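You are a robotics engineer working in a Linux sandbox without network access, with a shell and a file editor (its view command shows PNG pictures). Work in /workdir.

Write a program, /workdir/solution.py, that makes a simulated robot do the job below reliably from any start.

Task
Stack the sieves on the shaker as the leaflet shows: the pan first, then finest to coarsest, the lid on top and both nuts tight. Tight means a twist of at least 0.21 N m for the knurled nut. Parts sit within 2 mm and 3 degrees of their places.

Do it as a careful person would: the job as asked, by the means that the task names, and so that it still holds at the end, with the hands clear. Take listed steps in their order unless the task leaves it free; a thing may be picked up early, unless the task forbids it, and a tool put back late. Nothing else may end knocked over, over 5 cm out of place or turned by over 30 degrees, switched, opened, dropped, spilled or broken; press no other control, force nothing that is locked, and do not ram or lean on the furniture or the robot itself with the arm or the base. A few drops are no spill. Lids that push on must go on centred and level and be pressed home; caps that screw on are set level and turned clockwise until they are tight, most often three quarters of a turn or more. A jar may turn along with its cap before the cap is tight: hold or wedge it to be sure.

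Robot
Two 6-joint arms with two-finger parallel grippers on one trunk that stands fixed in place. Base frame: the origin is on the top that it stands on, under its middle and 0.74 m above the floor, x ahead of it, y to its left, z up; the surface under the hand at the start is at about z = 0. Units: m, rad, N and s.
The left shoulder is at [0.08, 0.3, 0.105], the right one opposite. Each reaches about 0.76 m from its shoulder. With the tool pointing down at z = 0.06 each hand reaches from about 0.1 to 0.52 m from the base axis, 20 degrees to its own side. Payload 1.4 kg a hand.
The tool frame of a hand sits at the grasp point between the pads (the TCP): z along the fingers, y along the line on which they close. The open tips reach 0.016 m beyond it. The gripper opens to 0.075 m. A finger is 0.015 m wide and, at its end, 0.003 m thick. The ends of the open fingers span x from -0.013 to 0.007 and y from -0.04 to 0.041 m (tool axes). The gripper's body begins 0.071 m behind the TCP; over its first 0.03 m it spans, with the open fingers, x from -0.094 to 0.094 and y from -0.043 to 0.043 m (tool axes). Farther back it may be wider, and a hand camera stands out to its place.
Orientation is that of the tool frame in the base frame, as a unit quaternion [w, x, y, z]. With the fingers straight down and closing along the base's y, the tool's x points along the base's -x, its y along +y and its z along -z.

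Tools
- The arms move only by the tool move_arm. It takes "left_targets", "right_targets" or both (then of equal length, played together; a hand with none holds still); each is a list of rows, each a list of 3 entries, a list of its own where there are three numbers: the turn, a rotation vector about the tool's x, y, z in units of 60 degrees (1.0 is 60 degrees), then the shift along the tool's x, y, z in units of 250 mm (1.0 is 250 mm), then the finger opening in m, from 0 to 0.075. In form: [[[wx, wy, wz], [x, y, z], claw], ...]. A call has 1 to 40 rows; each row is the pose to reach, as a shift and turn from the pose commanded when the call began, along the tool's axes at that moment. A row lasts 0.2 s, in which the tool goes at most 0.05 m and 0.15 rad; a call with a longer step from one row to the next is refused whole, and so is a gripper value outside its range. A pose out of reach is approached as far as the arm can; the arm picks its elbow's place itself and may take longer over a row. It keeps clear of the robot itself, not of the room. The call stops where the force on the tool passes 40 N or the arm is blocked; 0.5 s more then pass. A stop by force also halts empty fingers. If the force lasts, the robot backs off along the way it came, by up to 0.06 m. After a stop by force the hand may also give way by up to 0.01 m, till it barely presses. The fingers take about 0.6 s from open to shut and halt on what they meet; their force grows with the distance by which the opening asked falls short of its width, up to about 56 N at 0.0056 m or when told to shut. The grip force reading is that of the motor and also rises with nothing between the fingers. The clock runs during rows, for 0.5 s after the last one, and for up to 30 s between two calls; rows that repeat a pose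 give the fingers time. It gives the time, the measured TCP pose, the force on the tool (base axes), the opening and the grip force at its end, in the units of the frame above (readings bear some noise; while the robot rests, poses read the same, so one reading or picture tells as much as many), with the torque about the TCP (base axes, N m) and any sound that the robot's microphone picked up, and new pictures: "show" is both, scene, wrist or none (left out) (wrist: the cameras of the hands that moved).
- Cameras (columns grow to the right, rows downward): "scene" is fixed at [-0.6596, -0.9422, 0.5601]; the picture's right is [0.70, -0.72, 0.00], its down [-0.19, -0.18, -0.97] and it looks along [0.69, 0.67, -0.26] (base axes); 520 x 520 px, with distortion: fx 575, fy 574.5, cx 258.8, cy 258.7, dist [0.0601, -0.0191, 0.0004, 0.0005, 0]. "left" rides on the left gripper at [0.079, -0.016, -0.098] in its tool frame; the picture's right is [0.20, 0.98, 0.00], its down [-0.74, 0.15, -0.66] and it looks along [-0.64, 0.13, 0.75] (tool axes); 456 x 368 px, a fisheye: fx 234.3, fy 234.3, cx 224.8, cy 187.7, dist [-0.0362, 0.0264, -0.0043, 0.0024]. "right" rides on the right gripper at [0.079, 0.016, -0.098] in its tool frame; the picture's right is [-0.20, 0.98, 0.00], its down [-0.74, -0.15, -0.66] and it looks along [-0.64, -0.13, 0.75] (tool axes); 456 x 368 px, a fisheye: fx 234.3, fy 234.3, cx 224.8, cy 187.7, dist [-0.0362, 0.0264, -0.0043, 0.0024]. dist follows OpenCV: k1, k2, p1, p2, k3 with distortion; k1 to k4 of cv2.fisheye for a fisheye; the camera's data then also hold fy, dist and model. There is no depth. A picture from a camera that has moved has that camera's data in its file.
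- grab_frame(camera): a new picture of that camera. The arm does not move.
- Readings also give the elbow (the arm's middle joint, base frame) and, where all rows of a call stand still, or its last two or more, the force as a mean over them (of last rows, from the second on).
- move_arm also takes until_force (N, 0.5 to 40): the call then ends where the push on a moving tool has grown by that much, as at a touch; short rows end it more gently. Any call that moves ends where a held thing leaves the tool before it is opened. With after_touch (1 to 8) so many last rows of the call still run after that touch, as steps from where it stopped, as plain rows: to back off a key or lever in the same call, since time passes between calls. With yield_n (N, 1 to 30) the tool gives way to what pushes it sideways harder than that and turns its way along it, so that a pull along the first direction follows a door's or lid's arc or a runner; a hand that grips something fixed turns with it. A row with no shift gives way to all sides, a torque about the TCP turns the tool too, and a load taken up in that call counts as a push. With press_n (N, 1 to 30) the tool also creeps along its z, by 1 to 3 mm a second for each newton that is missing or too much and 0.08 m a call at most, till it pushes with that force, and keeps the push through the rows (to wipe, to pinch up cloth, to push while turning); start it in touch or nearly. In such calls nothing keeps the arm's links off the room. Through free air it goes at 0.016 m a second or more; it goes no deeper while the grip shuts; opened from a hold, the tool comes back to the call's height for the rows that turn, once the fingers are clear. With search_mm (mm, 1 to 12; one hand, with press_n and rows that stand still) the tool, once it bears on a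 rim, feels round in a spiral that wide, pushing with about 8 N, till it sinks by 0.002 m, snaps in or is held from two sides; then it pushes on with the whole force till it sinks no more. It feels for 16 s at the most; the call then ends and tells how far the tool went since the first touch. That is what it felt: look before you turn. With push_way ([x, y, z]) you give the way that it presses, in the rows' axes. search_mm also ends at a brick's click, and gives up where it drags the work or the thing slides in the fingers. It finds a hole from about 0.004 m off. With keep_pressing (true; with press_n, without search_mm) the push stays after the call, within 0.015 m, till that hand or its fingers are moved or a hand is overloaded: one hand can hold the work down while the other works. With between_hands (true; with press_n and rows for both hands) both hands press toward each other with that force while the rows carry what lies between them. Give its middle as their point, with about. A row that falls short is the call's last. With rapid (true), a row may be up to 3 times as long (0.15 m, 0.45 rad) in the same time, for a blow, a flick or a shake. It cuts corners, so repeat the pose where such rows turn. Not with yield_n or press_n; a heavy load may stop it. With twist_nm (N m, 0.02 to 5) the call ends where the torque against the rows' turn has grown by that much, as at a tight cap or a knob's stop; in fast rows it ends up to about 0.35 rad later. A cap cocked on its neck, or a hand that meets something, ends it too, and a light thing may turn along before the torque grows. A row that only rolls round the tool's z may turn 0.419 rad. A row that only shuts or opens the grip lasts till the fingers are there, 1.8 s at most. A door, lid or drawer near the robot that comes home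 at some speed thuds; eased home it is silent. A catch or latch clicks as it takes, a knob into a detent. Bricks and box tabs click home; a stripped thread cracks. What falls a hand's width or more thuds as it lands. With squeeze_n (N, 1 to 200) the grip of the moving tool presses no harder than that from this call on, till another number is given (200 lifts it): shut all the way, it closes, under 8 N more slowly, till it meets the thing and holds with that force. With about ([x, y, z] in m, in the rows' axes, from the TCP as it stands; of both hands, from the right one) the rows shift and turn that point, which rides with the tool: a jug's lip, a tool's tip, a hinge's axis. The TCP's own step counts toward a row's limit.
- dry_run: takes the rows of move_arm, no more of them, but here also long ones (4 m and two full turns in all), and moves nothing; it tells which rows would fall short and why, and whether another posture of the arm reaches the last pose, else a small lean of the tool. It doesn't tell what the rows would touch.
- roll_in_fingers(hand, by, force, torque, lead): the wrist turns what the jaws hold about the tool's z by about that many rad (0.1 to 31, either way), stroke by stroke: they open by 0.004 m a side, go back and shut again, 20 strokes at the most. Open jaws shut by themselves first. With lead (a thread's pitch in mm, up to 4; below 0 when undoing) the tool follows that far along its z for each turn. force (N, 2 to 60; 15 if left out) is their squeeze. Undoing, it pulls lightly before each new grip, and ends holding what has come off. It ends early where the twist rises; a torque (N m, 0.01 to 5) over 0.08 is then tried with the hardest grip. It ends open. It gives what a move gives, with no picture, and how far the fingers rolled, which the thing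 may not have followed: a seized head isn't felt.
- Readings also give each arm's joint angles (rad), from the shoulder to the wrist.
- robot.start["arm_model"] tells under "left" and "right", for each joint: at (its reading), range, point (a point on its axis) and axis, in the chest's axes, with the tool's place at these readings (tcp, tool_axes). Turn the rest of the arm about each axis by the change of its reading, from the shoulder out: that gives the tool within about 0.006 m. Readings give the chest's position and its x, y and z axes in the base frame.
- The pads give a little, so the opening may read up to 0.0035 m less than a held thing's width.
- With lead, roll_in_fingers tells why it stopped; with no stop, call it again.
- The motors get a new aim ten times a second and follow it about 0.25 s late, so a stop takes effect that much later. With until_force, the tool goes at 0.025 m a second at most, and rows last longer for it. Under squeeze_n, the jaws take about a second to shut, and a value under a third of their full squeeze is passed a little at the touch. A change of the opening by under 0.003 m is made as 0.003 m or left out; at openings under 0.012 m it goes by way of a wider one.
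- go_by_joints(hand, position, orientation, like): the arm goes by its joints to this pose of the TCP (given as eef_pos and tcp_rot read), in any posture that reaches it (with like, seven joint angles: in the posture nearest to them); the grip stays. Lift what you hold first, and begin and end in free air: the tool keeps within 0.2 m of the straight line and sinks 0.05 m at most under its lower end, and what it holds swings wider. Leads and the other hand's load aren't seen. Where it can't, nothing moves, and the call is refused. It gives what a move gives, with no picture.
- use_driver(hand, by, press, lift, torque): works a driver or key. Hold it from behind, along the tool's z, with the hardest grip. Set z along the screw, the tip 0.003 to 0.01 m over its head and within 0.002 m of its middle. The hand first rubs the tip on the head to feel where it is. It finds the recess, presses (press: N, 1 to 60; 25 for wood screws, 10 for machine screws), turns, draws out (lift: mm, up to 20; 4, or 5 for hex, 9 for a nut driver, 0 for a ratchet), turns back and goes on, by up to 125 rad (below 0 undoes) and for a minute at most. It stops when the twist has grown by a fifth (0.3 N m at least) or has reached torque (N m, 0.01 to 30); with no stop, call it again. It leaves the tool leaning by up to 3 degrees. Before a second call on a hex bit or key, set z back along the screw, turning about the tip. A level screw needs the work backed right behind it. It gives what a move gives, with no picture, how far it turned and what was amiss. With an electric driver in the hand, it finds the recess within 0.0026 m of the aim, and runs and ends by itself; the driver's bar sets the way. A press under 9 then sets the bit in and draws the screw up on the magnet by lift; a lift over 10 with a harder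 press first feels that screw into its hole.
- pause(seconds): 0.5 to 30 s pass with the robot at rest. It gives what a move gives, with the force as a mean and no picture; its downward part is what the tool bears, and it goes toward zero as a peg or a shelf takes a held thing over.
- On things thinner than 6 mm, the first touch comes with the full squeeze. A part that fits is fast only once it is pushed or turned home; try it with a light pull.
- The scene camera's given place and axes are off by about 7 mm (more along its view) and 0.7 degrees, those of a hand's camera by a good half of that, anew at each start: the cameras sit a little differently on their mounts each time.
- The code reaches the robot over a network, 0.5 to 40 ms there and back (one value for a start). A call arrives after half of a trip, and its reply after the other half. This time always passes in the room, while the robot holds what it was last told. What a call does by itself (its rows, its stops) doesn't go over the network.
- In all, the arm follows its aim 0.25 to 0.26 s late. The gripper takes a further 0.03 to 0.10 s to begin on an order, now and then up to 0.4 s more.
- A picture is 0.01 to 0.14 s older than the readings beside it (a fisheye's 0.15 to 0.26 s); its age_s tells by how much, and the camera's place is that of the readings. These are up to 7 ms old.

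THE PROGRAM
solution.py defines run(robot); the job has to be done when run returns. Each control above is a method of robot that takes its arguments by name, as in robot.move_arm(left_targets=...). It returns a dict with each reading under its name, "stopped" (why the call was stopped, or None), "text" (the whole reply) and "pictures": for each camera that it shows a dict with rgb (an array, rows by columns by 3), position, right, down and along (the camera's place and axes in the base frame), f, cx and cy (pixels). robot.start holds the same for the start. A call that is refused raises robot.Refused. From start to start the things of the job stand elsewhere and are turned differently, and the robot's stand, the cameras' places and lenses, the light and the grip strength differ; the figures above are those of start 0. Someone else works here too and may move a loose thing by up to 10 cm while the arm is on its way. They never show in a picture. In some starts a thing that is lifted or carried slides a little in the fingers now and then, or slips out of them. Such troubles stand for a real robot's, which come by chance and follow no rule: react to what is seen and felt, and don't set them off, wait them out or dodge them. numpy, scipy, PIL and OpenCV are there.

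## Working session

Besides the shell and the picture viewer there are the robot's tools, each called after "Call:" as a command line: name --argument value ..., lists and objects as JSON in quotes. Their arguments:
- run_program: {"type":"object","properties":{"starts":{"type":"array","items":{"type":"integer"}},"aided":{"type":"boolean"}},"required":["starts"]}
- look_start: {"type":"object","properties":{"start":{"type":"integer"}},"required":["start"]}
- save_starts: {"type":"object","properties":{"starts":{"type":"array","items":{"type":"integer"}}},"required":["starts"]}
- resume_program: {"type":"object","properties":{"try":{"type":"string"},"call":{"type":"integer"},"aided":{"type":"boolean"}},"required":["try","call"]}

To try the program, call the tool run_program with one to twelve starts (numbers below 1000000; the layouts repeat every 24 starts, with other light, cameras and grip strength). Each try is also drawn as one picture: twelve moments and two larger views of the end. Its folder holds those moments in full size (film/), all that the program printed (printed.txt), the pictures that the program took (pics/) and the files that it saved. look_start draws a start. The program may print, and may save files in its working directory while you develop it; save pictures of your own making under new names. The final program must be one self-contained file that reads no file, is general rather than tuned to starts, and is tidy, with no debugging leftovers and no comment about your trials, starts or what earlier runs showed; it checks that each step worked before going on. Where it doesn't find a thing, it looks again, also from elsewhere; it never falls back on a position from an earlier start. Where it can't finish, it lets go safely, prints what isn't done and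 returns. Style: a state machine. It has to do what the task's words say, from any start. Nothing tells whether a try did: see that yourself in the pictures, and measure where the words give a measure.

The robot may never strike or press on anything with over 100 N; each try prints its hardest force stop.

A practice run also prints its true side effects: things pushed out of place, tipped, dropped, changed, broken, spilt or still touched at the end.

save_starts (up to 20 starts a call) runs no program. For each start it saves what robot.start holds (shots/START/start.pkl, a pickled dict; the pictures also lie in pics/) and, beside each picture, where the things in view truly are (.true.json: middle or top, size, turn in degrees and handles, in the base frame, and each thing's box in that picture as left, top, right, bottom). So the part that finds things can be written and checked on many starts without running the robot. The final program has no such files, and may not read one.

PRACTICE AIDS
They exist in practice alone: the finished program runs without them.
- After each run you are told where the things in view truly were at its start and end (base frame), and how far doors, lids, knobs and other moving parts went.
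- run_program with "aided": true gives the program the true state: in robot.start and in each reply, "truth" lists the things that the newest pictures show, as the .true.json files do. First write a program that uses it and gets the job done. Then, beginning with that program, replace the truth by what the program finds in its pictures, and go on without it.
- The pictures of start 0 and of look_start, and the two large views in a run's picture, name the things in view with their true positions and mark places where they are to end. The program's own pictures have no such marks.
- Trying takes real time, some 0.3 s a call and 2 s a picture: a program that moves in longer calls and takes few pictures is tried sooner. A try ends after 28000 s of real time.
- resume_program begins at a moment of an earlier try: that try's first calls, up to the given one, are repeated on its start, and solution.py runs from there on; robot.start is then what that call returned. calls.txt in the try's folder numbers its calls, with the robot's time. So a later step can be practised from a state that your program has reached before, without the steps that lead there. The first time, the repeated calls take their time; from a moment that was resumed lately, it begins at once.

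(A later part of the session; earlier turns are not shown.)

```bash
cd /workdir; ls; ls dev dev/src; wc -l dev/src/*; cat dev/make.sh
```

```text
__pycache__
dev
pics
runs
shots
solution.py
start0
view
dev:
ba.py
base.py
cams.pkl
cols.pkl
crops.py
eng0.py
eng1.py
kin0.py
lib.py
logger.py
make.sh
mont.py
obs.pkl
replay.py
rig.py
rig2.py
ringcases.pkl
sag.pkl
sh.pkl
sh2.pkl
sh3.pkl
show.py
show2.py
src
sweep.pkl
t1.py
t10.py
t11.py
t12.py
t13.py
t14.py
t15.py
t16.py
t17.py
t18.py
t19.py
t2.py
t20.py
t21.py
t22.py
t23.py
t24.py
t25.py
t26.py
t27.py
t28.py
t29.py
t3.py
t30.py
t31.py
t32.py
t33.py
t34.py
t35.py
t36.py
t37.py
t38.py
t39.py
t4.py
t40.py
t41.py
t42.py
t5.py
t6.py
t7.py
t8.py
t9.py
table.py
w.py
x14.py
x17.py
x20.py
x21.py
x22.py
zoom.py

dev/src:
10_geometry.py
20_world.py
30_models.py
32_view.py
40_space.py
45_eyes.py
50_arm.py
60_plans.py
70_job.py
  192 dev/src/10_geometry.py
  144 dev/src/20_world.py
  162 dev/src/30_models.py
  198 dev/src/32_view.py
  161 dev/src/40_space.py
  235 dev/src/45_eyes.py
  141 dev/src/50_arm.py
  179 dev/src/60_plans.py
  395 dev/src/70_job.py
 1807 total
#!/bin/sh
# make.sh [extra files]: concatenate the modules into solution.py
cd /workdir; cat dev/src/*.py "$@" > solution.py; python -m py_compile solution.py && wc -l solution.py
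```

```bash
cd /workdir; cat dev/src/10_geometry.py dev/src/20_world.py
```

```text
"""Stack the test sieves on their shaker, put the lid on and tighten both nuts.

The hand cameras fit edge models of the things; one Kalman filter keeps their
poses together with the errors of both arms. A state machine (class Job) finds,
takes, carries and seats one part after the other and checks every step.
"""
from dataclasses import dataclass

import cv2
import numpy as np
from scipy.spatial.transform import Rotation

# ------------------------------------------------------------------ the things (m)

RINGS = ['pan', 'blue sieve', 'green sieve', 'yellow sieve', 'red sieve', 'black sieve']
NUTS = ['first nut', 'second nut']
PARTS = RINGS + ['lid'] + NUTS
UNNAMED = [f'ring {k + 1}' for k in range(len(RINGS))]  # rings whose colour has not been seen yet

RING_R, RING_H, RING_SKIRT = 0.0519, 0.034, 0.008
LID_R, LID_SKIRT, LID_TOP, KNOB_R, KNOB_TOP = 0.054, 0.006, 0.014, 0.0127, 0.038
BUSH_R, BUSH_TOP = 0.0118, 0.022
NUT_R, NUT_H, COLLAR_R, COLLAR_H = 0.0135, 0.015, 0.008, 0.005
PLATE_X, PLATE_Y, PLATE_FOOT, PLATE_TOP = 0.0608, 0.084, 0.0344, 0.045
PAN_SEAT, RING_PITCH, LID_SEAT = 0.047, 0.026, 0.205
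ROD_Y, ROD_R, ROD_TOP = 0.070, 0.0037, 0.2496
THREAD_START = 0.2345  # height of a nut's underside where the thread takes it

# ------------------------------------------------------------------ poses

X, Y, Z = 0, 1, 2
UP = np.array([0.0, 0.0, 1.0])


def turn(axis, angle):
    """Rotation(s) about a coordinate axis as 4x4 matrices."""
    angle = np.asarray(angle, float)
    i, j = (axis + 1) % 3, (axis + 2) % 3
    pose = np.tile(np.eye(4), angle.shape + (1, 1))
    pose[..., i, i] = pose[..., j, j] = np.cos(angle)
    pose[..., j, i] = np.sin(angle)
    pose[..., i, j] = -np.sin(angle)
    return pose


def shift(offset):
    offset = np.asarray(offset, float)
    pose = np.tile(np.eye(4), offset.shape[:-1] + (1, 1))
    pose[..., :3, 3] = offset
    return pose


def rise(height):
    return shift(UP * height)


def inverse(pose):
    return np.linalg.inv(pose)


def carry(pose, points):
    """Points (n, 3) as seen from the parent frame of the pose(s)."""
    return np.asarray(points, float) @ pose[..., :3, :3].swapaxes(-1, -2) + pose[..., None, :3, 3]


def upright(six):
    """Pose(s) from x, y, z, the lean about x and y, and the yaw."""
    six = np.asarray(six, float)
    return shift(six[..., :3]) @ turn(X, six[..., 3]) @ turn(Y, six[..., 4]) @ turn(Z, six[..., 5])


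def six_of(pose):
    return np.r_[pose[:3, 3], Rotation.from_matrix(pose[:3, :3]).as_euler('XYZ')]


def nudge(pose, step):
    """The pose shifted by step[:3] and turned about its own origin by step[3:], in parent axes."""
    moved = shift(pose[:3, 3] + step[:3])
    moved[:3, :3] = Rotation.from_rotvec(step[3:]).as_matrix() @ pose[:3, :3]
    return moved


def step_between(start, end):
    """The step(s) for which nudge(start, step) is end."""
    spin = Rotation.from_matrix(end[..., :3, :3] @ start[..., :3, :3].swapaxes(-1, -2))
    return np.concatenate([end[..., :3, 3] - start[..., :3, 3], spin.as_rotvec()], -1)


def blend(start, end, count):
    step = step_between(start, end)
    return np.array([nudge(start, step * k / count) for k in range(count + 1)])


def lean_of(pose):
    return np.arccos(np.clip(pose[2, 2], -1, 1))


def yaw_of(pose):
    return np.arctan2(pose[1, 0], pose[0, 0])


def wrap(angle, period=2 * np.pi):
    return (angle + period / 2) % period - period / 2


def grid(*axes):
    return np.stack(np.meshgrid(*axes, indexing='ij'), -1).reshape(-1, len(axes))


def length(vectors):
    return np.linalg.norm(vectors, axis=-1)


# ------------------------------------------------------------------ the arms

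SIDES = {'left': 1, 'right': -1}
DOWN = np.diag([-1.0, 1.0, -1.0, 1.0])
UPPER_ARM, FOREARM, WRIST_DROP, SHOULDER_OUT = 0.264, (0.245, 0.060), 0.074, 0.02
WRIST_IN_TOOL = np.array([-0.044, 0.0, -0.1663])
PAD = np.array([0.0, 0.0, 0.008])  # where the fingers bear, in the tool frame
JOINT_LOW = np.array([-2.58, -1.535, 0.035, -1.535, -1.535, -2.059])
JOINT_HIGH = np.array([2.58, 2.059, 3.054, 1.535, 1.535, 2.059])


def other(side):
    return 'left' if side == 'right' else 'right'


def arm_base(side):
    return np.array([0.06, 0.3 * SIDES[side], 0.105])


def bearing(side, point):
    """Direction of a point from the arm's base."""
    base = arm_base(side)
    return np.arctan2(point[..., 1] - base[1], point[..., 0] - base[0])


def camera_mount(side):
    sign = SIDES[side]
    return shift([0.0785, -0.016 * sign, -0.0984]) @ turn(Z, 2.9383 * sign) @ turn(Y, 0.7163) @ turn(Z, -np.pi / 2)


def link_frames(side, q):
    """Frames of the upper arm, forearm, wrist link and tool at joint angles q."""
    upper = shift(arm_base(side)) @ turn(Z, q[..., 0]) @ shift([SHOULDER_OUT, 0, 0]) @ turn(Y, q[..., 1])
    fore = upper @ rise(UPPER_ARM) @ turn(Y, q[..., 2] - np.pi / 2)
    wrist = fore @ shift([FOREARM[0], 0, FOREARM[1]]) @ turn(Y, q[..., 3] - np.pi / 2)
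    tool = wrist @ rise(-WRIST_DROP) @ turn(X, q[..., 4]) @ turn(Z, q[..., 5]) @ DOWN @ shift(-WRIST_IN_TOOL)
    return upper, fore, wrist, tool


def forward(side, q):
    return link_frames(side, q)[-1]


def backward(side, tool):
    """Joint angles for tool pose(s); NaN where the arm is too short."""
    centre = carry(tool, [WRIST_IN_TOOL])[..., 0, :] - arm_base(side)
    swing = np.arctan2(centre[..., 1], centre[..., 0])
    hand = turn(Z, -swing) @ tool @ DOWN
    pitch = np.arctan2(hand[..., 0, 2], hand[..., 2, 2])
    out = length(centre[..., :2]) - SHOULDER_OUT + WRIST_DROP * np.sin(pitch)
    high = centre[..., 2] + WRIST_DROP * np.cos(pitch)
    fore = np.hypot(*FOREARM)
    cosine = (out ** 2 + high ** 2 - UPPER_ARM ** 2 - fore ** 2) / (2 * UPPER_ARM * fore)
    bend = np.arccos(np.where(np.abs(cosine) <= 1, cosine, np.nan))
    shoulder = np.arctan2(out, high) - np.arctan2(fore * np.sin(bend), UPPER_ARM + fore * cosine)
    elbow = bend + np.arctan2(FOREARM[1], FOREARM[0])
    return np.stack([swing, shoulder, elbow, pitch + np.pi - shoulder - elbow,
                     np.arcsin(np.clip(-hand[..., 1, 2], -1, 1)),
                     np.arctan2(hand[..., 1, 0], hand[..., 1, 1])], -1)


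def joint_room(q):
    """How far the joints are from their limits; a stretched elbow counts as a limit."""
    room = np.minimum(q - JOINT_LOW, JOINT_HIGH - q).min(-1)
    return np.nan_to_num(np.minimum(room, (q[..., 2] - 0.45) / 2), nan=-1.0)


def stance_pose(stance):
    """Tool pose(s) from x, y, z, the heading and the tilt of the fingers out of the vertical."""
    stance = np.asarray(stance, float)
    return shift(stance[..., :3]) @ turn(Z, stance[..., 3]) @ turn(Y, -stance[..., 4]) @ DOWN


def stance_of(tool):
    heading = np.arctan2(-tool[0, 1], tool[1, 1])
    ahead = tool[0, 2] * np.cos(heading) + tool[1, 2] * np.sin(heading)
    return np.r_[tool[:3, 3], heading, np.arctan2(ahead, -tool[2, 2])]


# ------------------------------------------------------------------ what is known

WANDER = np.radians([0.2, 0.2, 0.25, 0.3, 0.3, 0.3])  # the share of the joint errors that changes with posture
ON_TABLE = (0.0003, 0.003, 0.003)  # spread of the height and the two leans of a thing that stands on the table


class World:
    """Kalman filter over the errors of the arms and cameras and the poses of the things."""

    def __init__(self, joints):
        spreads = {}
        for side in SIDES:
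            spreads[side, 'zero'] = np.radians([1.0, 1.0, 1.2, 2.5, 2.0, 2.5])
            spreads[side, 'wander'] = WANDER
            spreads[side, 'base'] = [0.006, 0.006, 0.002]
            spreads[side, 'mount'] = [0.004] * 3 + [0.008] * 3
        for name in PARTS + UNNAMED + ['shaker']:
            spreads[name] = [0.0] * 6
        ends = np.cumsum([len(s) for s in spreads.values()])
        self.slot = {key: slice(end - len(s), end) for (key, s), end in zip(spreads.items(), ends)}
        self.mean = np.zeros(ends[-1])
        self.cov = np.diag(np.concatenate(list(spreads.values())) ** 2)
        self.joints = dict(joints)
        self.known = set()
        self.holder = {}  # name: (side, frame in the tool in which its pose is kept)
        self.sites = []  # where things have been seen to stand

    def part(self, key, state=None):
        return (self.mean if state is None else state)[..., self.slot[key]]

    def joint_error(self, side, state=None):
        return self.part((side, 'zero'), state) + self.part((side, 'wander'), state)

    def tool(self, side, state=None):
        return shift(self.part((side, 'base'), state)) @ forward(side, self.joints[side] + self.joint_error(side, state))

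    def joints_for(self, side, tools):
        """The readings at which the tool truly is at these poses."""
        return backward(side, shift(-self.part((side, 'base'))) @ tools) - self.joint_error(side)

    def mount(self, side, state=None):
        return camera_mount(side) @ upright(self.part((side, 'mount'), state))

    def camera(self, side, state=None):
        return self.tool(side, state) @ self.mount(side, state)

    def pose(self, name, state=None):
        pose = upright(self.part(name, state))
        if name in self.holder:
            side, frame = self.holder[name]
            return self.tool(side, state) @ frame @ pose
        return pose

    def in_tool(self, name, state=None):
        return self.holder[name][1] @ upright(self.part(name, state))

    def standing(self, but=()):
        return {name: self.pose(name) for name in sorted(self.known) if name not in self.holder and name not in but}

    def linearise(self, pose_at):
        """A pose that depends on the state, and its derivative by the state."""
        poses = pose_at(self.mean + 1e-6 * np.eye(len(self.mean) + 1, len(self.mean), -1))
        return poses[0], step_between(poses[0], poses[1:]).T / 1e-6

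    def expect(self, pose_at):
        pose, slope = self.linearise(pose_at)
        return pose, slope @ self.cov @ slope.T

    def observe(self, pose_at, measured, weight):
        """Take in a measured pose with the information matrix weight."""
        prior = self.mean.copy()
        for _ in range(3):
            pose, slope = self.linearise(pose_at)
            gain = self.cov @ slope.T @ np.linalg.solve(np.eye(6) + weight @ slope @ self.cov @ slope.T, weight)
            self.mean = prior + gain @ (step_between(pose, measured) + slope @ (self.mean - prior))
        self.cov -= gain @ slope @ self.cov
        self.cov = (self.cov + self.cov.T) / 2

    def arm_moved(self, side, joints):
        distance = length(joints - self.joints[side])
        self.joints[side] = joints
        if distance > 0.003:
            keep, slot = np.exp(-0.04 - distance / 0.8), self.slot[side, 'wander']
            self.mean[slot] *= keep
            self.cov[slot] *= keep
            self.cov[:, slot] *= keep
            self.loosen((side, 'wander'), WANDER * np.sqrt(1 - keep ** 2))

    def loosen(self, key, spread):
        """Allow for a change by this much; that of a held thing is given in the tool's axes."""
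        axes = np.kron(np.eye(2), self.holder[key][1][:3, :3]) if key in self.holder else np.eye(len(spread))
        self.cov[self.slot[key], self.slot[key]] += axes.T @ np.diag(np.square(spread)) @ axes

    def put(self, name, pose, spread):
        """Start afresh on a thing that stands at this pose."""
        slot = self.slot[name]
        self.holder.pop(name, None)
        self.known.add(name)
        self.mean[slot] = six_of(pose)
        self.cov[slot] = self.cov[:, slot] = 0
        self.loosen(name, spread)

    def derive(self, name, pose_at, spread, holder=None):
        """Set a thing's pose (in its holder's frame) to a function of the state."""
        slot = self.slot[name]
        pose, slope = self.linearise(pose_at)
        change = np.eye(len(self.mean))
        change[slot] = slope
        self.cov = change @ self.cov @ change.T
        self.mean[slot] = six_of(pose)
        self.known.add(name)
        self.holder.pop(name, None)
        if holder:
            self.holder[name] = holder
        self.loosen(name, spread)

    def attach(self, name, side, spread, across):
        """The fingers have shut on a thing and drawn its origin to this y of the tool."""
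        frame = inverse(self.tool(side)) @ shift(self.pose(name)[:3, 3])
        self.derive(name, lambda s: inverse(self.tool(side, s) @ frame) @ self.pose(name, s), spread, (side, frame))
        pinched = self.in_tool(name)
        pinched[Y, 3] = across
        self.observe(lambda state: self.in_tool(name, state), pinched, np.diag([0, 0.0004 ** -2, 0, 0, 0, 0]))

    def allow_slide(self, name):
        """A held thing may sink between the pads and pivot about them."""
        into = inverse(self.holder[name][1])
        pivot = np.r_[np.cross(into[:3, Y], self.part(name)[:3] - carry(into, [PAD])[0]), into[:3, Y]]
        ways = np.array([0.003 * np.r_[UP, 0, 0, 0], 0.06 * pivot])
        self.cov[self.slot[name], self.slot[name]] += ways.T @ ways
        self.loosen(name, [0.0002, 0.0001, 0.0002, 0.004, 0, 0.004])

    def detach(self, name, spread):
        self.derive(name, lambda state: self.pose(name, state), spread)

    def rename(self, old, new):
        self.derive(new, lambda state: self.pose(old, state), [0] * 6)
        self.forget(old)

    def forget(self, name):
        self.holder.pop(name, None)
        self.known.discard(name)
```

```bash
cd /workdir; cat dev/src/30_models.py dev/src/32_view.py
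```

```text
# ------------------------------------------------------------------ what the things look like

# A tint says how brightness, red minus green and green minus blue change towards the inside of an edge.
DARK, BRIGHT, ANY = (-1, 0, 0), (1, 0, 0), (1, 1.5, 1.5)
BRASS, GREYER, DARK_GREY = (-0.3, 0.6, 1.2), (-0.3, -1.2, -1.6), (-0.8, -0.8, -1.1)
BAND_TINT = {'blue sieve': (0, -0.33, -0.94), 'green sieve': (0, -0.73, 0.68), 'yellow sieve': (0, 0.24, 0.97),
             'red sieve': (0, 1, 0), 'black sieve': DARK}
# Radius and height of the circles that show on the rounded edges of the things.
CIRCLES = {
    'bore': [0.0502, 0.0335], 'band top': [0.0519, 0.0328], 'band foot': [0.0519, 0.0089], 'pan top': [0.0518, 0.0332],
    'pan rim': [0.051, 0.0338], 'pan shoulder': [0.0518, 0.0083], 'pan foot': [0.048, 0.0003],
    'disc near': [0.054, 0.0136], 'disc far': [0.0534, 0.0144], 'disc foot': [0.0535, 0.0062],
    'knob top': [0.0117, 0.0384], 'knob foot': [0.0126, 0.0155],
    'bush near': [0.0117, 0.0215], 'bush far': [0.0114, 0.0225], 'bush foot': [0.0115, 0.0069], 'bush bore': [0.0041, 0.022],
    'nut top': [0.0134, 0.015], 'nut foot': [0.0131, 0.0045], 'nut bore': [0.0041, 0.015], 'collar foot': [0.0085, 0.0008],
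    'seat bore': [0.0497, 0.0533], 'seat top': [0.0555, 0.0533], 'seat floor': [0.0497, 0.045],
    'rod top': [0.0029, 0.2491]}
# Outline of a finger in the tool frame, with y counted from its pad.
FINGER_OUTER = np.array([(0.007, 0.0032, 0.0170), (0.007, 0.0080, -0.010), (0.007, 0.0205, -0.040)])
FINGER_INNER = np.array([(0.007, 0.0004, 0.0174), (-0.0057, 0.0, 0.016), (-0.0521, 0.0028, -0.035)])


def solids(name):
    """Upright cylinders (x, y, radius, bottom, top) that make up a thing, in its own frame."""
    if name in NUTS:
        return [(0, 0, NUT_R, COLLAR_H, NUT_H), (0, 0, COLLAR_R, 0, COLLAR_H)]
    if name == 'lid':
        return ([(0, 0, LID_R, LID_SKIRT, LID_TOP), (0, 0, 0.049, 0, LID_SKIRT), (0, 0, KNOB_R, LID_TOP, KNOB_TOP)]
                + [(x, 0, BUSH_R, LID_SKIRT, BUSH_TOP) for x in (-ROD_Y, ROD_Y)])
    if name == 'shaker':
        return [(0, 0, PLATE_X, 0, PLATE_TOP)] + [(0, y, ROD_R, 0, ROD_TOP) for y in (-ROD_Y, ROD_Y)]
    return [(0, 0, RING_R, RING_SKIRT - 0.002, RING_H), (0, 0, 0.049, 0, RING_SKIRT)]


def edge(points, along, inward, tint):
    """Samples of an edge: the point, the stretch that it stands for, the way to the inside (or 0) and the tint."""
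    return np.stack(np.broadcast_arrays(points, along, np.asarray(inward, float), np.asarray(tint, float)), 1)


def line(start, end, inward, tint, count):
    start, end = np.asarray(start, float), np.asarray(end, float)
    along = (end - start) / count
    return edge(start + (np.arange(count)[:, None] + 0.5) * along, along, inward, tint)


def arc(eye, circle, facing, inward, tint, count, centre=(0, 0)):
    """One of the CIRCLES: its near side (facing 1), far side (-1) or all of it (0); inward is (to the axis, up)."""
    radius, height = CIRCLES[circle]
    angle = (np.arange(count) + 0.5) * 2 * np.pi / count
    out = np.c_[np.cos(angle), np.sin(angle), np.zeros(count)]
    points = np.r_[centre, height] + radius * out
    samples = edge(points, np.cross(UP, out) * radius * 2 * np.pi / count, inward[1] * UP - inward[0] * out, tint)
    return samples[facing * (out * (eye - points)).sum(1) >= abs(facing) * 0.08 * length(eye - points)]


def flanks(eye, centre, radius, bottom, top, tint, count=6):
    """The two outlines of an upright cylinder."""
    to_eye = eye[:2] - centre
    spread = np.arccos(min(radius / length(to_eye), 1))
    lines = []
    for angle in np.arctan2(to_eye[1], to_eye[0]) + np.array([spread, -spread]):
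        out = np.array([np.cos(angle), np.sin(angle), 0])
        foot = np.r_[centre, 0] + radius * out
        lines.append(line(foot + bottom * UP, foot + top * UP, -out * (tint != ANY), tint, count))
    return np.vstack(lines)


def ring_edges(name, eye):
    """From afar the near side of the thin rim is one edge only. The pan's wall mirrors the table."""
    close = length(eye) < 0.23
    if name == 'pan' and not close:
        return [arc(eye, 'bore', 0, (1, 0), GREYER, 96)]
    if name == 'pan':
        return [arc(eye, 'bore', 1, (1, 0), DARK_GREY, 96), arc(eye, 'pan top', 1, (0, 1), BRIGHT, 72),
                arc(eye, 'pan rim', -1, (0, 0), ANY, 96), arc(eye, 'pan shoulder', 1, (0, 0), ANY, 72),
                arc(eye, 'pan foot', 1, (0, 0), ANY, 72), flanks(eye, (0, 0), RING_R, 0.009, 0.032, ANY)]
    bore = arc(eye, 'bore', 0 if close else -1, (1, 0), DARK, 96)
    if name in BAND_TINT:
        tint = BAND_TINT[name]
        return [bore, flanks(eye, (0, 0), RING_R, 0.010, 0.032, tint),
                arc(eye, 'band top', 1, (0, -1), tint, 120), arc(eye, 'band foot', 1, (0, 1), tint, 120)]
    return [bore, flanks(eye, (0, 0), RING_R, 0.009, 0.032, ANY),
            arc(eye, 'band top', 1, (0, 0), ANY, 96), arc(eye, 'band foot', 1, (0, 0), ANY, 96)]


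def lid_edges(eye):
    edges = [arc(eye, 'disc near', 1, (0, 1), BRIGHT, 96), arc(eye, 'disc far', -1, (0, 0), ANY, 96),
             arc(eye, 'disc foot', 1, (0, 0), ANY, 72),
             arc(eye, 'knob top', -1, (1, 0), DARK, 30), arc(eye, 'knob foot', 1, (1, 0), DARK, 30),
             flanks(eye, (0, 0), KNOB_R, LID_TOP + 0.003, KNOB_TOP - 0.003, DARK)]
    for centre in (-ROD_Y, 0), (ROD_Y, 0):
        edges += [arc(eye, 'bush near', 1, (0, 1), BRIGHT, 24, centre), arc(eye, 'bush far', -1, (0, 0), ANY, 24, centre),
                  arc(eye, 'bush foot', 1, (0, 0), ANY, 24, centre), arc(eye, 'bush bore', 0, (1, 0), DARK, 16, centre),
                  flanks(eye, centre, BUSH_R, LID_SKIRT + 0.002, BUSH_TOP - 0.002, ANY)]
    return edges


def nut_edges(eye):
    return [arc(eye, 'nut top', -1, (1, 0), BRASS, 40), arc(eye, 'nut foot', 1, (1, 0), BRASS, 40),
            arc(eye, 'collar foot', 1, (1, 0), BRASS, 24), arc(eye, 'nut bore', 0, (1, 0), (-0.5, -0.3, -0.6), 16),
            flanks(eye, (0, 0), NUT_R, COLLAR_H + 0.001, NUT_H - 0.001, BRASS, 4)]


def shaker_edges(eye):
    edges = [arc(eye, 'seat bore', 0, (1, 0), (-2, 0, 0), 72), arc(eye, 'seat top', 1, (1, 0), (2, 0, 0), 72),
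             arc(eye, 'seat floor', -1, (1, 0), (2, 0, 0), 72)]
    corners = np.array([(1, -1), (1, 1), (-1, 1), (-1, -1)]) * [PLATE_X, PLATE_Y]
    for start, end in zip(corners, np.roll(corners, -1, 0)):
        out = np.r_[start + end, 0] / length(start + end)
        height = PLATE_FOOT if out[:2] @ (eye[:2] - start) > 0 else PLATE_TOP
        margin = 0.04 * (end - start)
        edges.append(line([*start + margin, height], [*end - margin, height], -out, DARK, 30))
    for y in (-ROD_Y, ROD_Y):
        edges += [flanks(eye, (0, y), ROD_R, 0.06, ROD_TOP - 0.004, ANY, 45),
                  arc(eye, 'rod top', -1 if eye[2] > ROD_TOP else 1, (0, 0), ANY, 10, (0, y))]
    return edges


def finger_edges(gap):
    edges = []
    for sign in (1, -1):
        outer, inner = ((points + [0, gap / 2, 0]) * [1, sign, 1] for points in (FINGER_OUTER, FINGER_INNER))
        edges += [line(outer[0], outer[1], (0, -sign, 0), DARK, 14), line(outer[1], outer[2], (0, -sign, 0), DARK, 20),
                  line(inner[1], inner[2], (0, sign, 0), DARK, 36), line(inner[0], inner[1], (0, sign, 0), DARK, 6),
                  line(inner[0], outer[0], -UP, DARK, 3)]
    return np.vstack(edges)


def hand_hulls(gap):
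    """Convex pieces of the hand that its camera sees, in the tool frame."""
    cuts = [(-0.013, 0.003, 0.016), (-0.025, 0.007, -0.01), (-0.075, 0.026, -0.052), (-0.088, 0.026, -0.068)]
    rings = np.array([[(x, y + gap / 2, z) for x in (back, 0.008) for y in (0, thick)] for back, thick, z in cuts])
    fingers = [np.vstack(rings[k:k + 2]) * [1, sign, 1] for k in range(3) for sign in (1, -1)]
    return fingers + [grid((-0.09, 0.01), np.linspace(-0.05, 0.05, 5), (-0.063, -0.16))]


def unhidden(points, eye, blocks):
    """Which points can be seen from the eye past the cylinders."""
    free = np.ones(len(points), bool)
    sight = eye - points
    for x, y, radius, bottom, top in blocks:
        first, last = np.sort((np.array([[bottom + 0.0006], [top - 0.0006]]) - points[:, 2]) / sight[:, 2], 0).clip(0, 1)
        offset = points[:, :2] - (x, y)
        nearest = np.clip(-(offset * sight[:, :2]).sum(1) / (sight[:, :2] ** 2).sum(1), first, last)
        free &= (last <= first) | (length(offset + nearest[:, None] * sight[:, :2]) > radius - 0.0006)
    return free


def thing_edges(name, eye):
    """The edges of a thing that show from an eye in its own frame."""
    if name in NUTS:
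        edges = nut_edges(eye)
    elif name == 'lid':
        edges = lid_edges(eye)
    elif name == 'shaker':
        edges = shaker_edges(eye)
    else:
        edges = ring_edges(name, eye)
    edges = np.vstack(edges)
    return edges[unhidden(edges[:, 0], eye, solids(name))]


# ------------------------------------------------------------------ fitting edges in a picture

FAINT = 0.025  # relative change of brightness per pixel at which an edge counts half


@dataclass
class Fit:
    pose: np.ndarray  # in the camera frame
    weight: np.ndarray  # its information matrix
    middle: np.ndarray  # of the edges that show
    score: float  # the share of these edges that were found
    extent: float  # their length in pixels
    surprise: float  # squared Mahalanobis distance from the expected pose

    @property
    def merit(self):
        return self.score - 0.004 * self.surprise


class View:
    """One fisheye picture of a hand camera."""

    def __init__(self, picture, gains, blur):
        self.focal = np.array([picture['f'], picture.get('fy', picture['f'])])
        self.centre = np.array([picture['cx'], picture['cy']])
        self.dist = picture['dist']
        self.rgb = cv2.GaussianBlur(picture['rgb'].astype(np.float32) * np.float32(gains), (0, 0), blur)
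        red, green, blue = np.moveaxis(self.rgb, 2, 0)
        self.planes = np.dstack([self.rgb.mean(2), red - green, green - blue])
        self.all_pixels = np.dstack(np.mgrid[:red.shape[0], :red.shape[1]][::-1])
        self.valid = length((self.all_pixels - self.centre) / self.focal) < 1.01
        self.valid[:3] = self.valid[-3:] = self.valid[:, :3] = self.valid[:, -3:] = False
        self.blockers = {}  # name: pose in the camera frame
        self.slopes = {}

    def bend(self, angle):
        square = angle * angle
        k1, k2, k3, k4 = self.dist
        return 1 + square * (k1 + square * (k2 + square * (k3 + square * k4)))

    def pixels(self, points):
        aside = np.hypot(points[..., 0], points[..., 1]) + 1e-9
        angle = np.arctan2(aside, points[..., 2])
        return self.centre + self.focal * points[..., :2] * (angle * self.bend(angle) / aside)[..., None]

    def rays(self, pixels):
        offset = (pixels - self.centre) / self.focal
        angle = bent = length(offset) + 1e-9
        for _ in range(6):
            angle = bent / self.bend(angle)
        return np.concatenate([offset * (np.sin(angle) / bent)[..., None], np.cos(angle)[..., None]], -1)

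    def cells(self, pixels):
        rows, columns = self.valid.shape
        return (np.clip(pixels[..., 1] + 0.5, 0, rows - 1).astype(int), np.clip(pixels[..., 0] + 0.5, 0, columns - 1).astype(int))

    def mask_hand(self, mount, gap):
        mask = np.zeros(self.valid.shape, np.uint8)
        for hull in hand_hulls(gap):
            cv2.fillConvexPoly(mask, cv2.convexHull(self.pixels(carry(inverse(mount), hull)).round().astype(np.int32)), 1)
        self.valid &= cv2.dilate(mask, cv2.getStructuringElement(cv2.MORPH_ELLIPSE, (7, 7))) == 0

    def mask_balls(self, centres, radii):
        mask = np.zeros(self.valid.shape, np.uint8)
        for pixel, centre, radius in zip(self.pixels(centres), centres, radii):
            if centre[2] > 0:
                cv2.circle(mask, tuple(pixel.astype(int).tolist()), int(self.focal[0] * radius / length(centre)), 1, -1)
        self.valid &= mask == 0

    def colours(self, points):
        """Brightness, and red minus green and green minus blue as shares of it, at points of the camera frame."""
        planes = self.planes[self.cells(self.pixels(points))]
        return np.concatenate([planes[..., :1], planes[..., 1:] / (planes[..., :1] + 1)], -1)

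    def colours_on(self, name, pose, points):
        """The colours at those points of a thing's frame that show."""
        points = carry(pose, points)
        return self.colours(points[self.shows(points, name)])

    def shows(self, points, but=None):
        """Which points of the camera frame lie in the picture, hidden by neither the hand nor another thing."""
        free = self.valid[self.cells(self.pixels(points))]
        for name, pose in self.blockers.items():
            if name != but and free.any():
                into = inverse(pose)
                free &= unhidden(carry(into, points), into[:3, 3], solids(name))
        return free

    def project(self, edges, pose):
        """Pixels, normals (towards the inside) and pixel lengths of edge samples at the pose(s)."""
        pixels, ahead, inside = (self.pixels(carry(pose, edges[:, 0] + 0.01 * way))
                                 for way in (0, edges[:, 1], 0.01 * edges[:, 2]))
        along = (ahead - pixels) * 100
        stretch = length(along) + 1e-9
        normals = along[..., ::-1] * [1, -1] / stretch[..., None]
        normals *= np.where((normals * (inside - pixels)).sum(-1) < 0, -1, 1)[..., None]
        return pixels, normals, stretch

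    def motion(self, edges, pose, normals):
        """How far each sample moves along its normal for a step of the pose."""
        points = carry(pose, edges[:, 0])
        moved = self.pixels(points + 1e-6 * np.eye(3)[:, None]) - self.pixels(points)
        by_shift = (moved * normals).sum(-1).T / 1e-6
        return np.c_[by_shift, np.cross(points - pose[:3, 3], by_shift)]

    @staticmethod
    def response(slope, edges):
        tinted = slope * edges[:, 3]
        return np.where(edges[:, 2].any(1), tinted.sum(-1).clip(0), length(tinted))

    def match(self, edges, poses, blur):
        """A quick score of how well the edges fit at each of many poses."""
        if blur not in self.slopes:
            soft = cv2.GaussianBlur(self.planes, (0, 0), blur)
            scale = np.hypot(1, blur) / 8 / (soft[..., :1] + 20)
            self.slopes[blur] = [cv2.Sobel(soft, -1, 1 - k, k) * scale for k in (0, 1)]
        scores = []
        for batch in np.array_split(poses, len(poses) // 1000 + 1):
            pixels, normals, stretch = self.project(edges, batch)
            cells = self.cells(pixels)
            right, down = (slope[cells] for slope in self.slopes[blur])
            across = self.response(right * normals[..., :1] + down * normals[..., 1:], edges) ** 2
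            astray = length((down * normals[..., :1] - right * normals[..., 1:]) * edges[:, 3]) ** 2
            each = np.where(self.valid[cells], across / (across + 6 * astray + FAINT ** 2), 0.25)
            scores.append((each * stretch).sum(1) / (stretch.sum(1) + 1e-9))
        return np.concatenate(scores)

    def offsets(self, edges, pixels, normals, reach):
        """For each sample the way along its normal to the likeliest edge, and the trust in it."""
        half = int(np.ceil(5 * reach)) + 2
        way = np.arange(-half, half + 1)[:, None] * 0.5
        along = normals[:, ::-1] * [1, -1]
        profile = sum(cv2.remap(self.planes, np.float32(pixels + way[..., None] * normals + side * along), None,
                                cv2.INTER_LINEAR, borderMode=cv2.BORDER_REPLICATE) for side in (-1.2, 0, 1.2)) / 3
        strength = self.response((profile[2:] - profile[:-2]) / (profile[..., :1].mean(0) + 20), edges)
        before, here, after = strength[:-2], strength[1:-1], strength[2:]
        peak = (here > before) & (here >= after)
        place = way[2:-2] + 0.25 * peak * (before - after) / np.minimum(before - 2 * here + after, -1e-9)
        trust = peak * here ** 2 / (here ** 2 + FAINT ** 2) * np.exp(-0.5 * (place / reach) ** 2)
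        best = (trust * here ** 0.3).argmax(0), np.arange(len(edges))
        return place[best], trust[best]

    def visible(self, name, pose, edges=None):
        edges = thing_edges(name, inverse(pose)[:3, 3]) if edges is None else edges
        return edges[self.shows(carry(pose, edges[:, 0]), name)]

    def share(self, name, pose):
        """How much of a thing's edges the picture would show."""
        edges = thing_edges(name, inverse(pose)[:3, 3])
        stretch = length(edges[:, 1])
        return stretch @ self.shows(carry(pose, edges[:, 0]), name) / (stretch.sum() + 1e-9)

    def refine(self, name, pose, expected, cov, edges=None):
        stiffness = np.linalg.inv(cov + 1e-9 * np.eye(6))
        for reach in (2.5, 1.8, 1.3, 1.0, 0.8, 0.8):
            seen = self.visible(name, pose, edges)
            if len(seen) < 8:
                return None
            pixels, normals, stretch = self.project(seen, pose)
            offset, trust = self.offsets(seen, pixels, normals, reach)
            motion = self.motion(seen, pose, normals)
            weighted = motion.T * trust * np.minimum(stretch / 3, 1) / (1.2 * reach) ** 2
            weight, pull = weighted @ motion, weighted @ offset
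            alone = nudge(pose, np.linalg.solve(weight + np.diag([400] * 3 + [25] * 3), pull))
            pose = nudge(pose, np.linalg.solve(weight + stiffness, pull - stiffness @ step_between(expected, pose)))
        drift = step_between(expected, pose)
        return Fit(alone, weight, carry(pose, seen[:, 0]).mean(0), trust @ stretch / stretch.sum(), stretch.sum(),
                   drift @ stiffness @ drift)

    def fit(self, name, expected, cov, edges=None):
        """Find a thing near its expected pose in the camera frame; None if too little of it shows."""
        seen = self.visible(name, expected, edges)
        if len(seen) < 8:
            return None
        motion = self.motion(seen, expected, self.project(seen, expected)[1])
        root = np.linalg.cholesky(cov + 1e-9 * np.eye(6))
        _, spread, ways = np.linalg.svd(motion @ root / np.sqrt(len(seen)), full_matrices=False)
        starts = [expected]
        if spread[0] > 0.7:
            spread = spread[:4].clip(1e-6)
            pitch = 1.5
            while np.prod(2 * np.floor(3 * spread / pitch) + 1) > 4000:
                pitch *= 1.15
            tries = grid(*[np.arange(-int(3 * s / pitch), int(3 * s / pitch) + 1) * pitch / s for s in spread])
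            tries = tries[length(tries) < 3.3]
            steps = tries @ ways[:4] @ root.T
            poses = shift(expected[:3, 3] + steps[:, :3])
            poses[:, :3, :3] = Rotation.from_rotvec(steps[:, 3:]).as_matrix() @ expected[:3, :3]
            scores = self.match(seen[::len(seen) // 70 + 1], poses, 1.0 if pitch < 2 else 2.0) - 0.004 * length(tries) ** 2
            for _ in range(3):
                best = scores.argmax()
                if scores[best] > 0.15:
                    starts.append(poses[best])
                scores[length((tries - tries[best]) * spread) < 2.2 * pitch] = -1
        fits = [self.refine(name, start, expected, cov, edges) for start in starts]
        return max((fit for fit in fits if fit), key=lambda fit: fit.merit, default=None)
```

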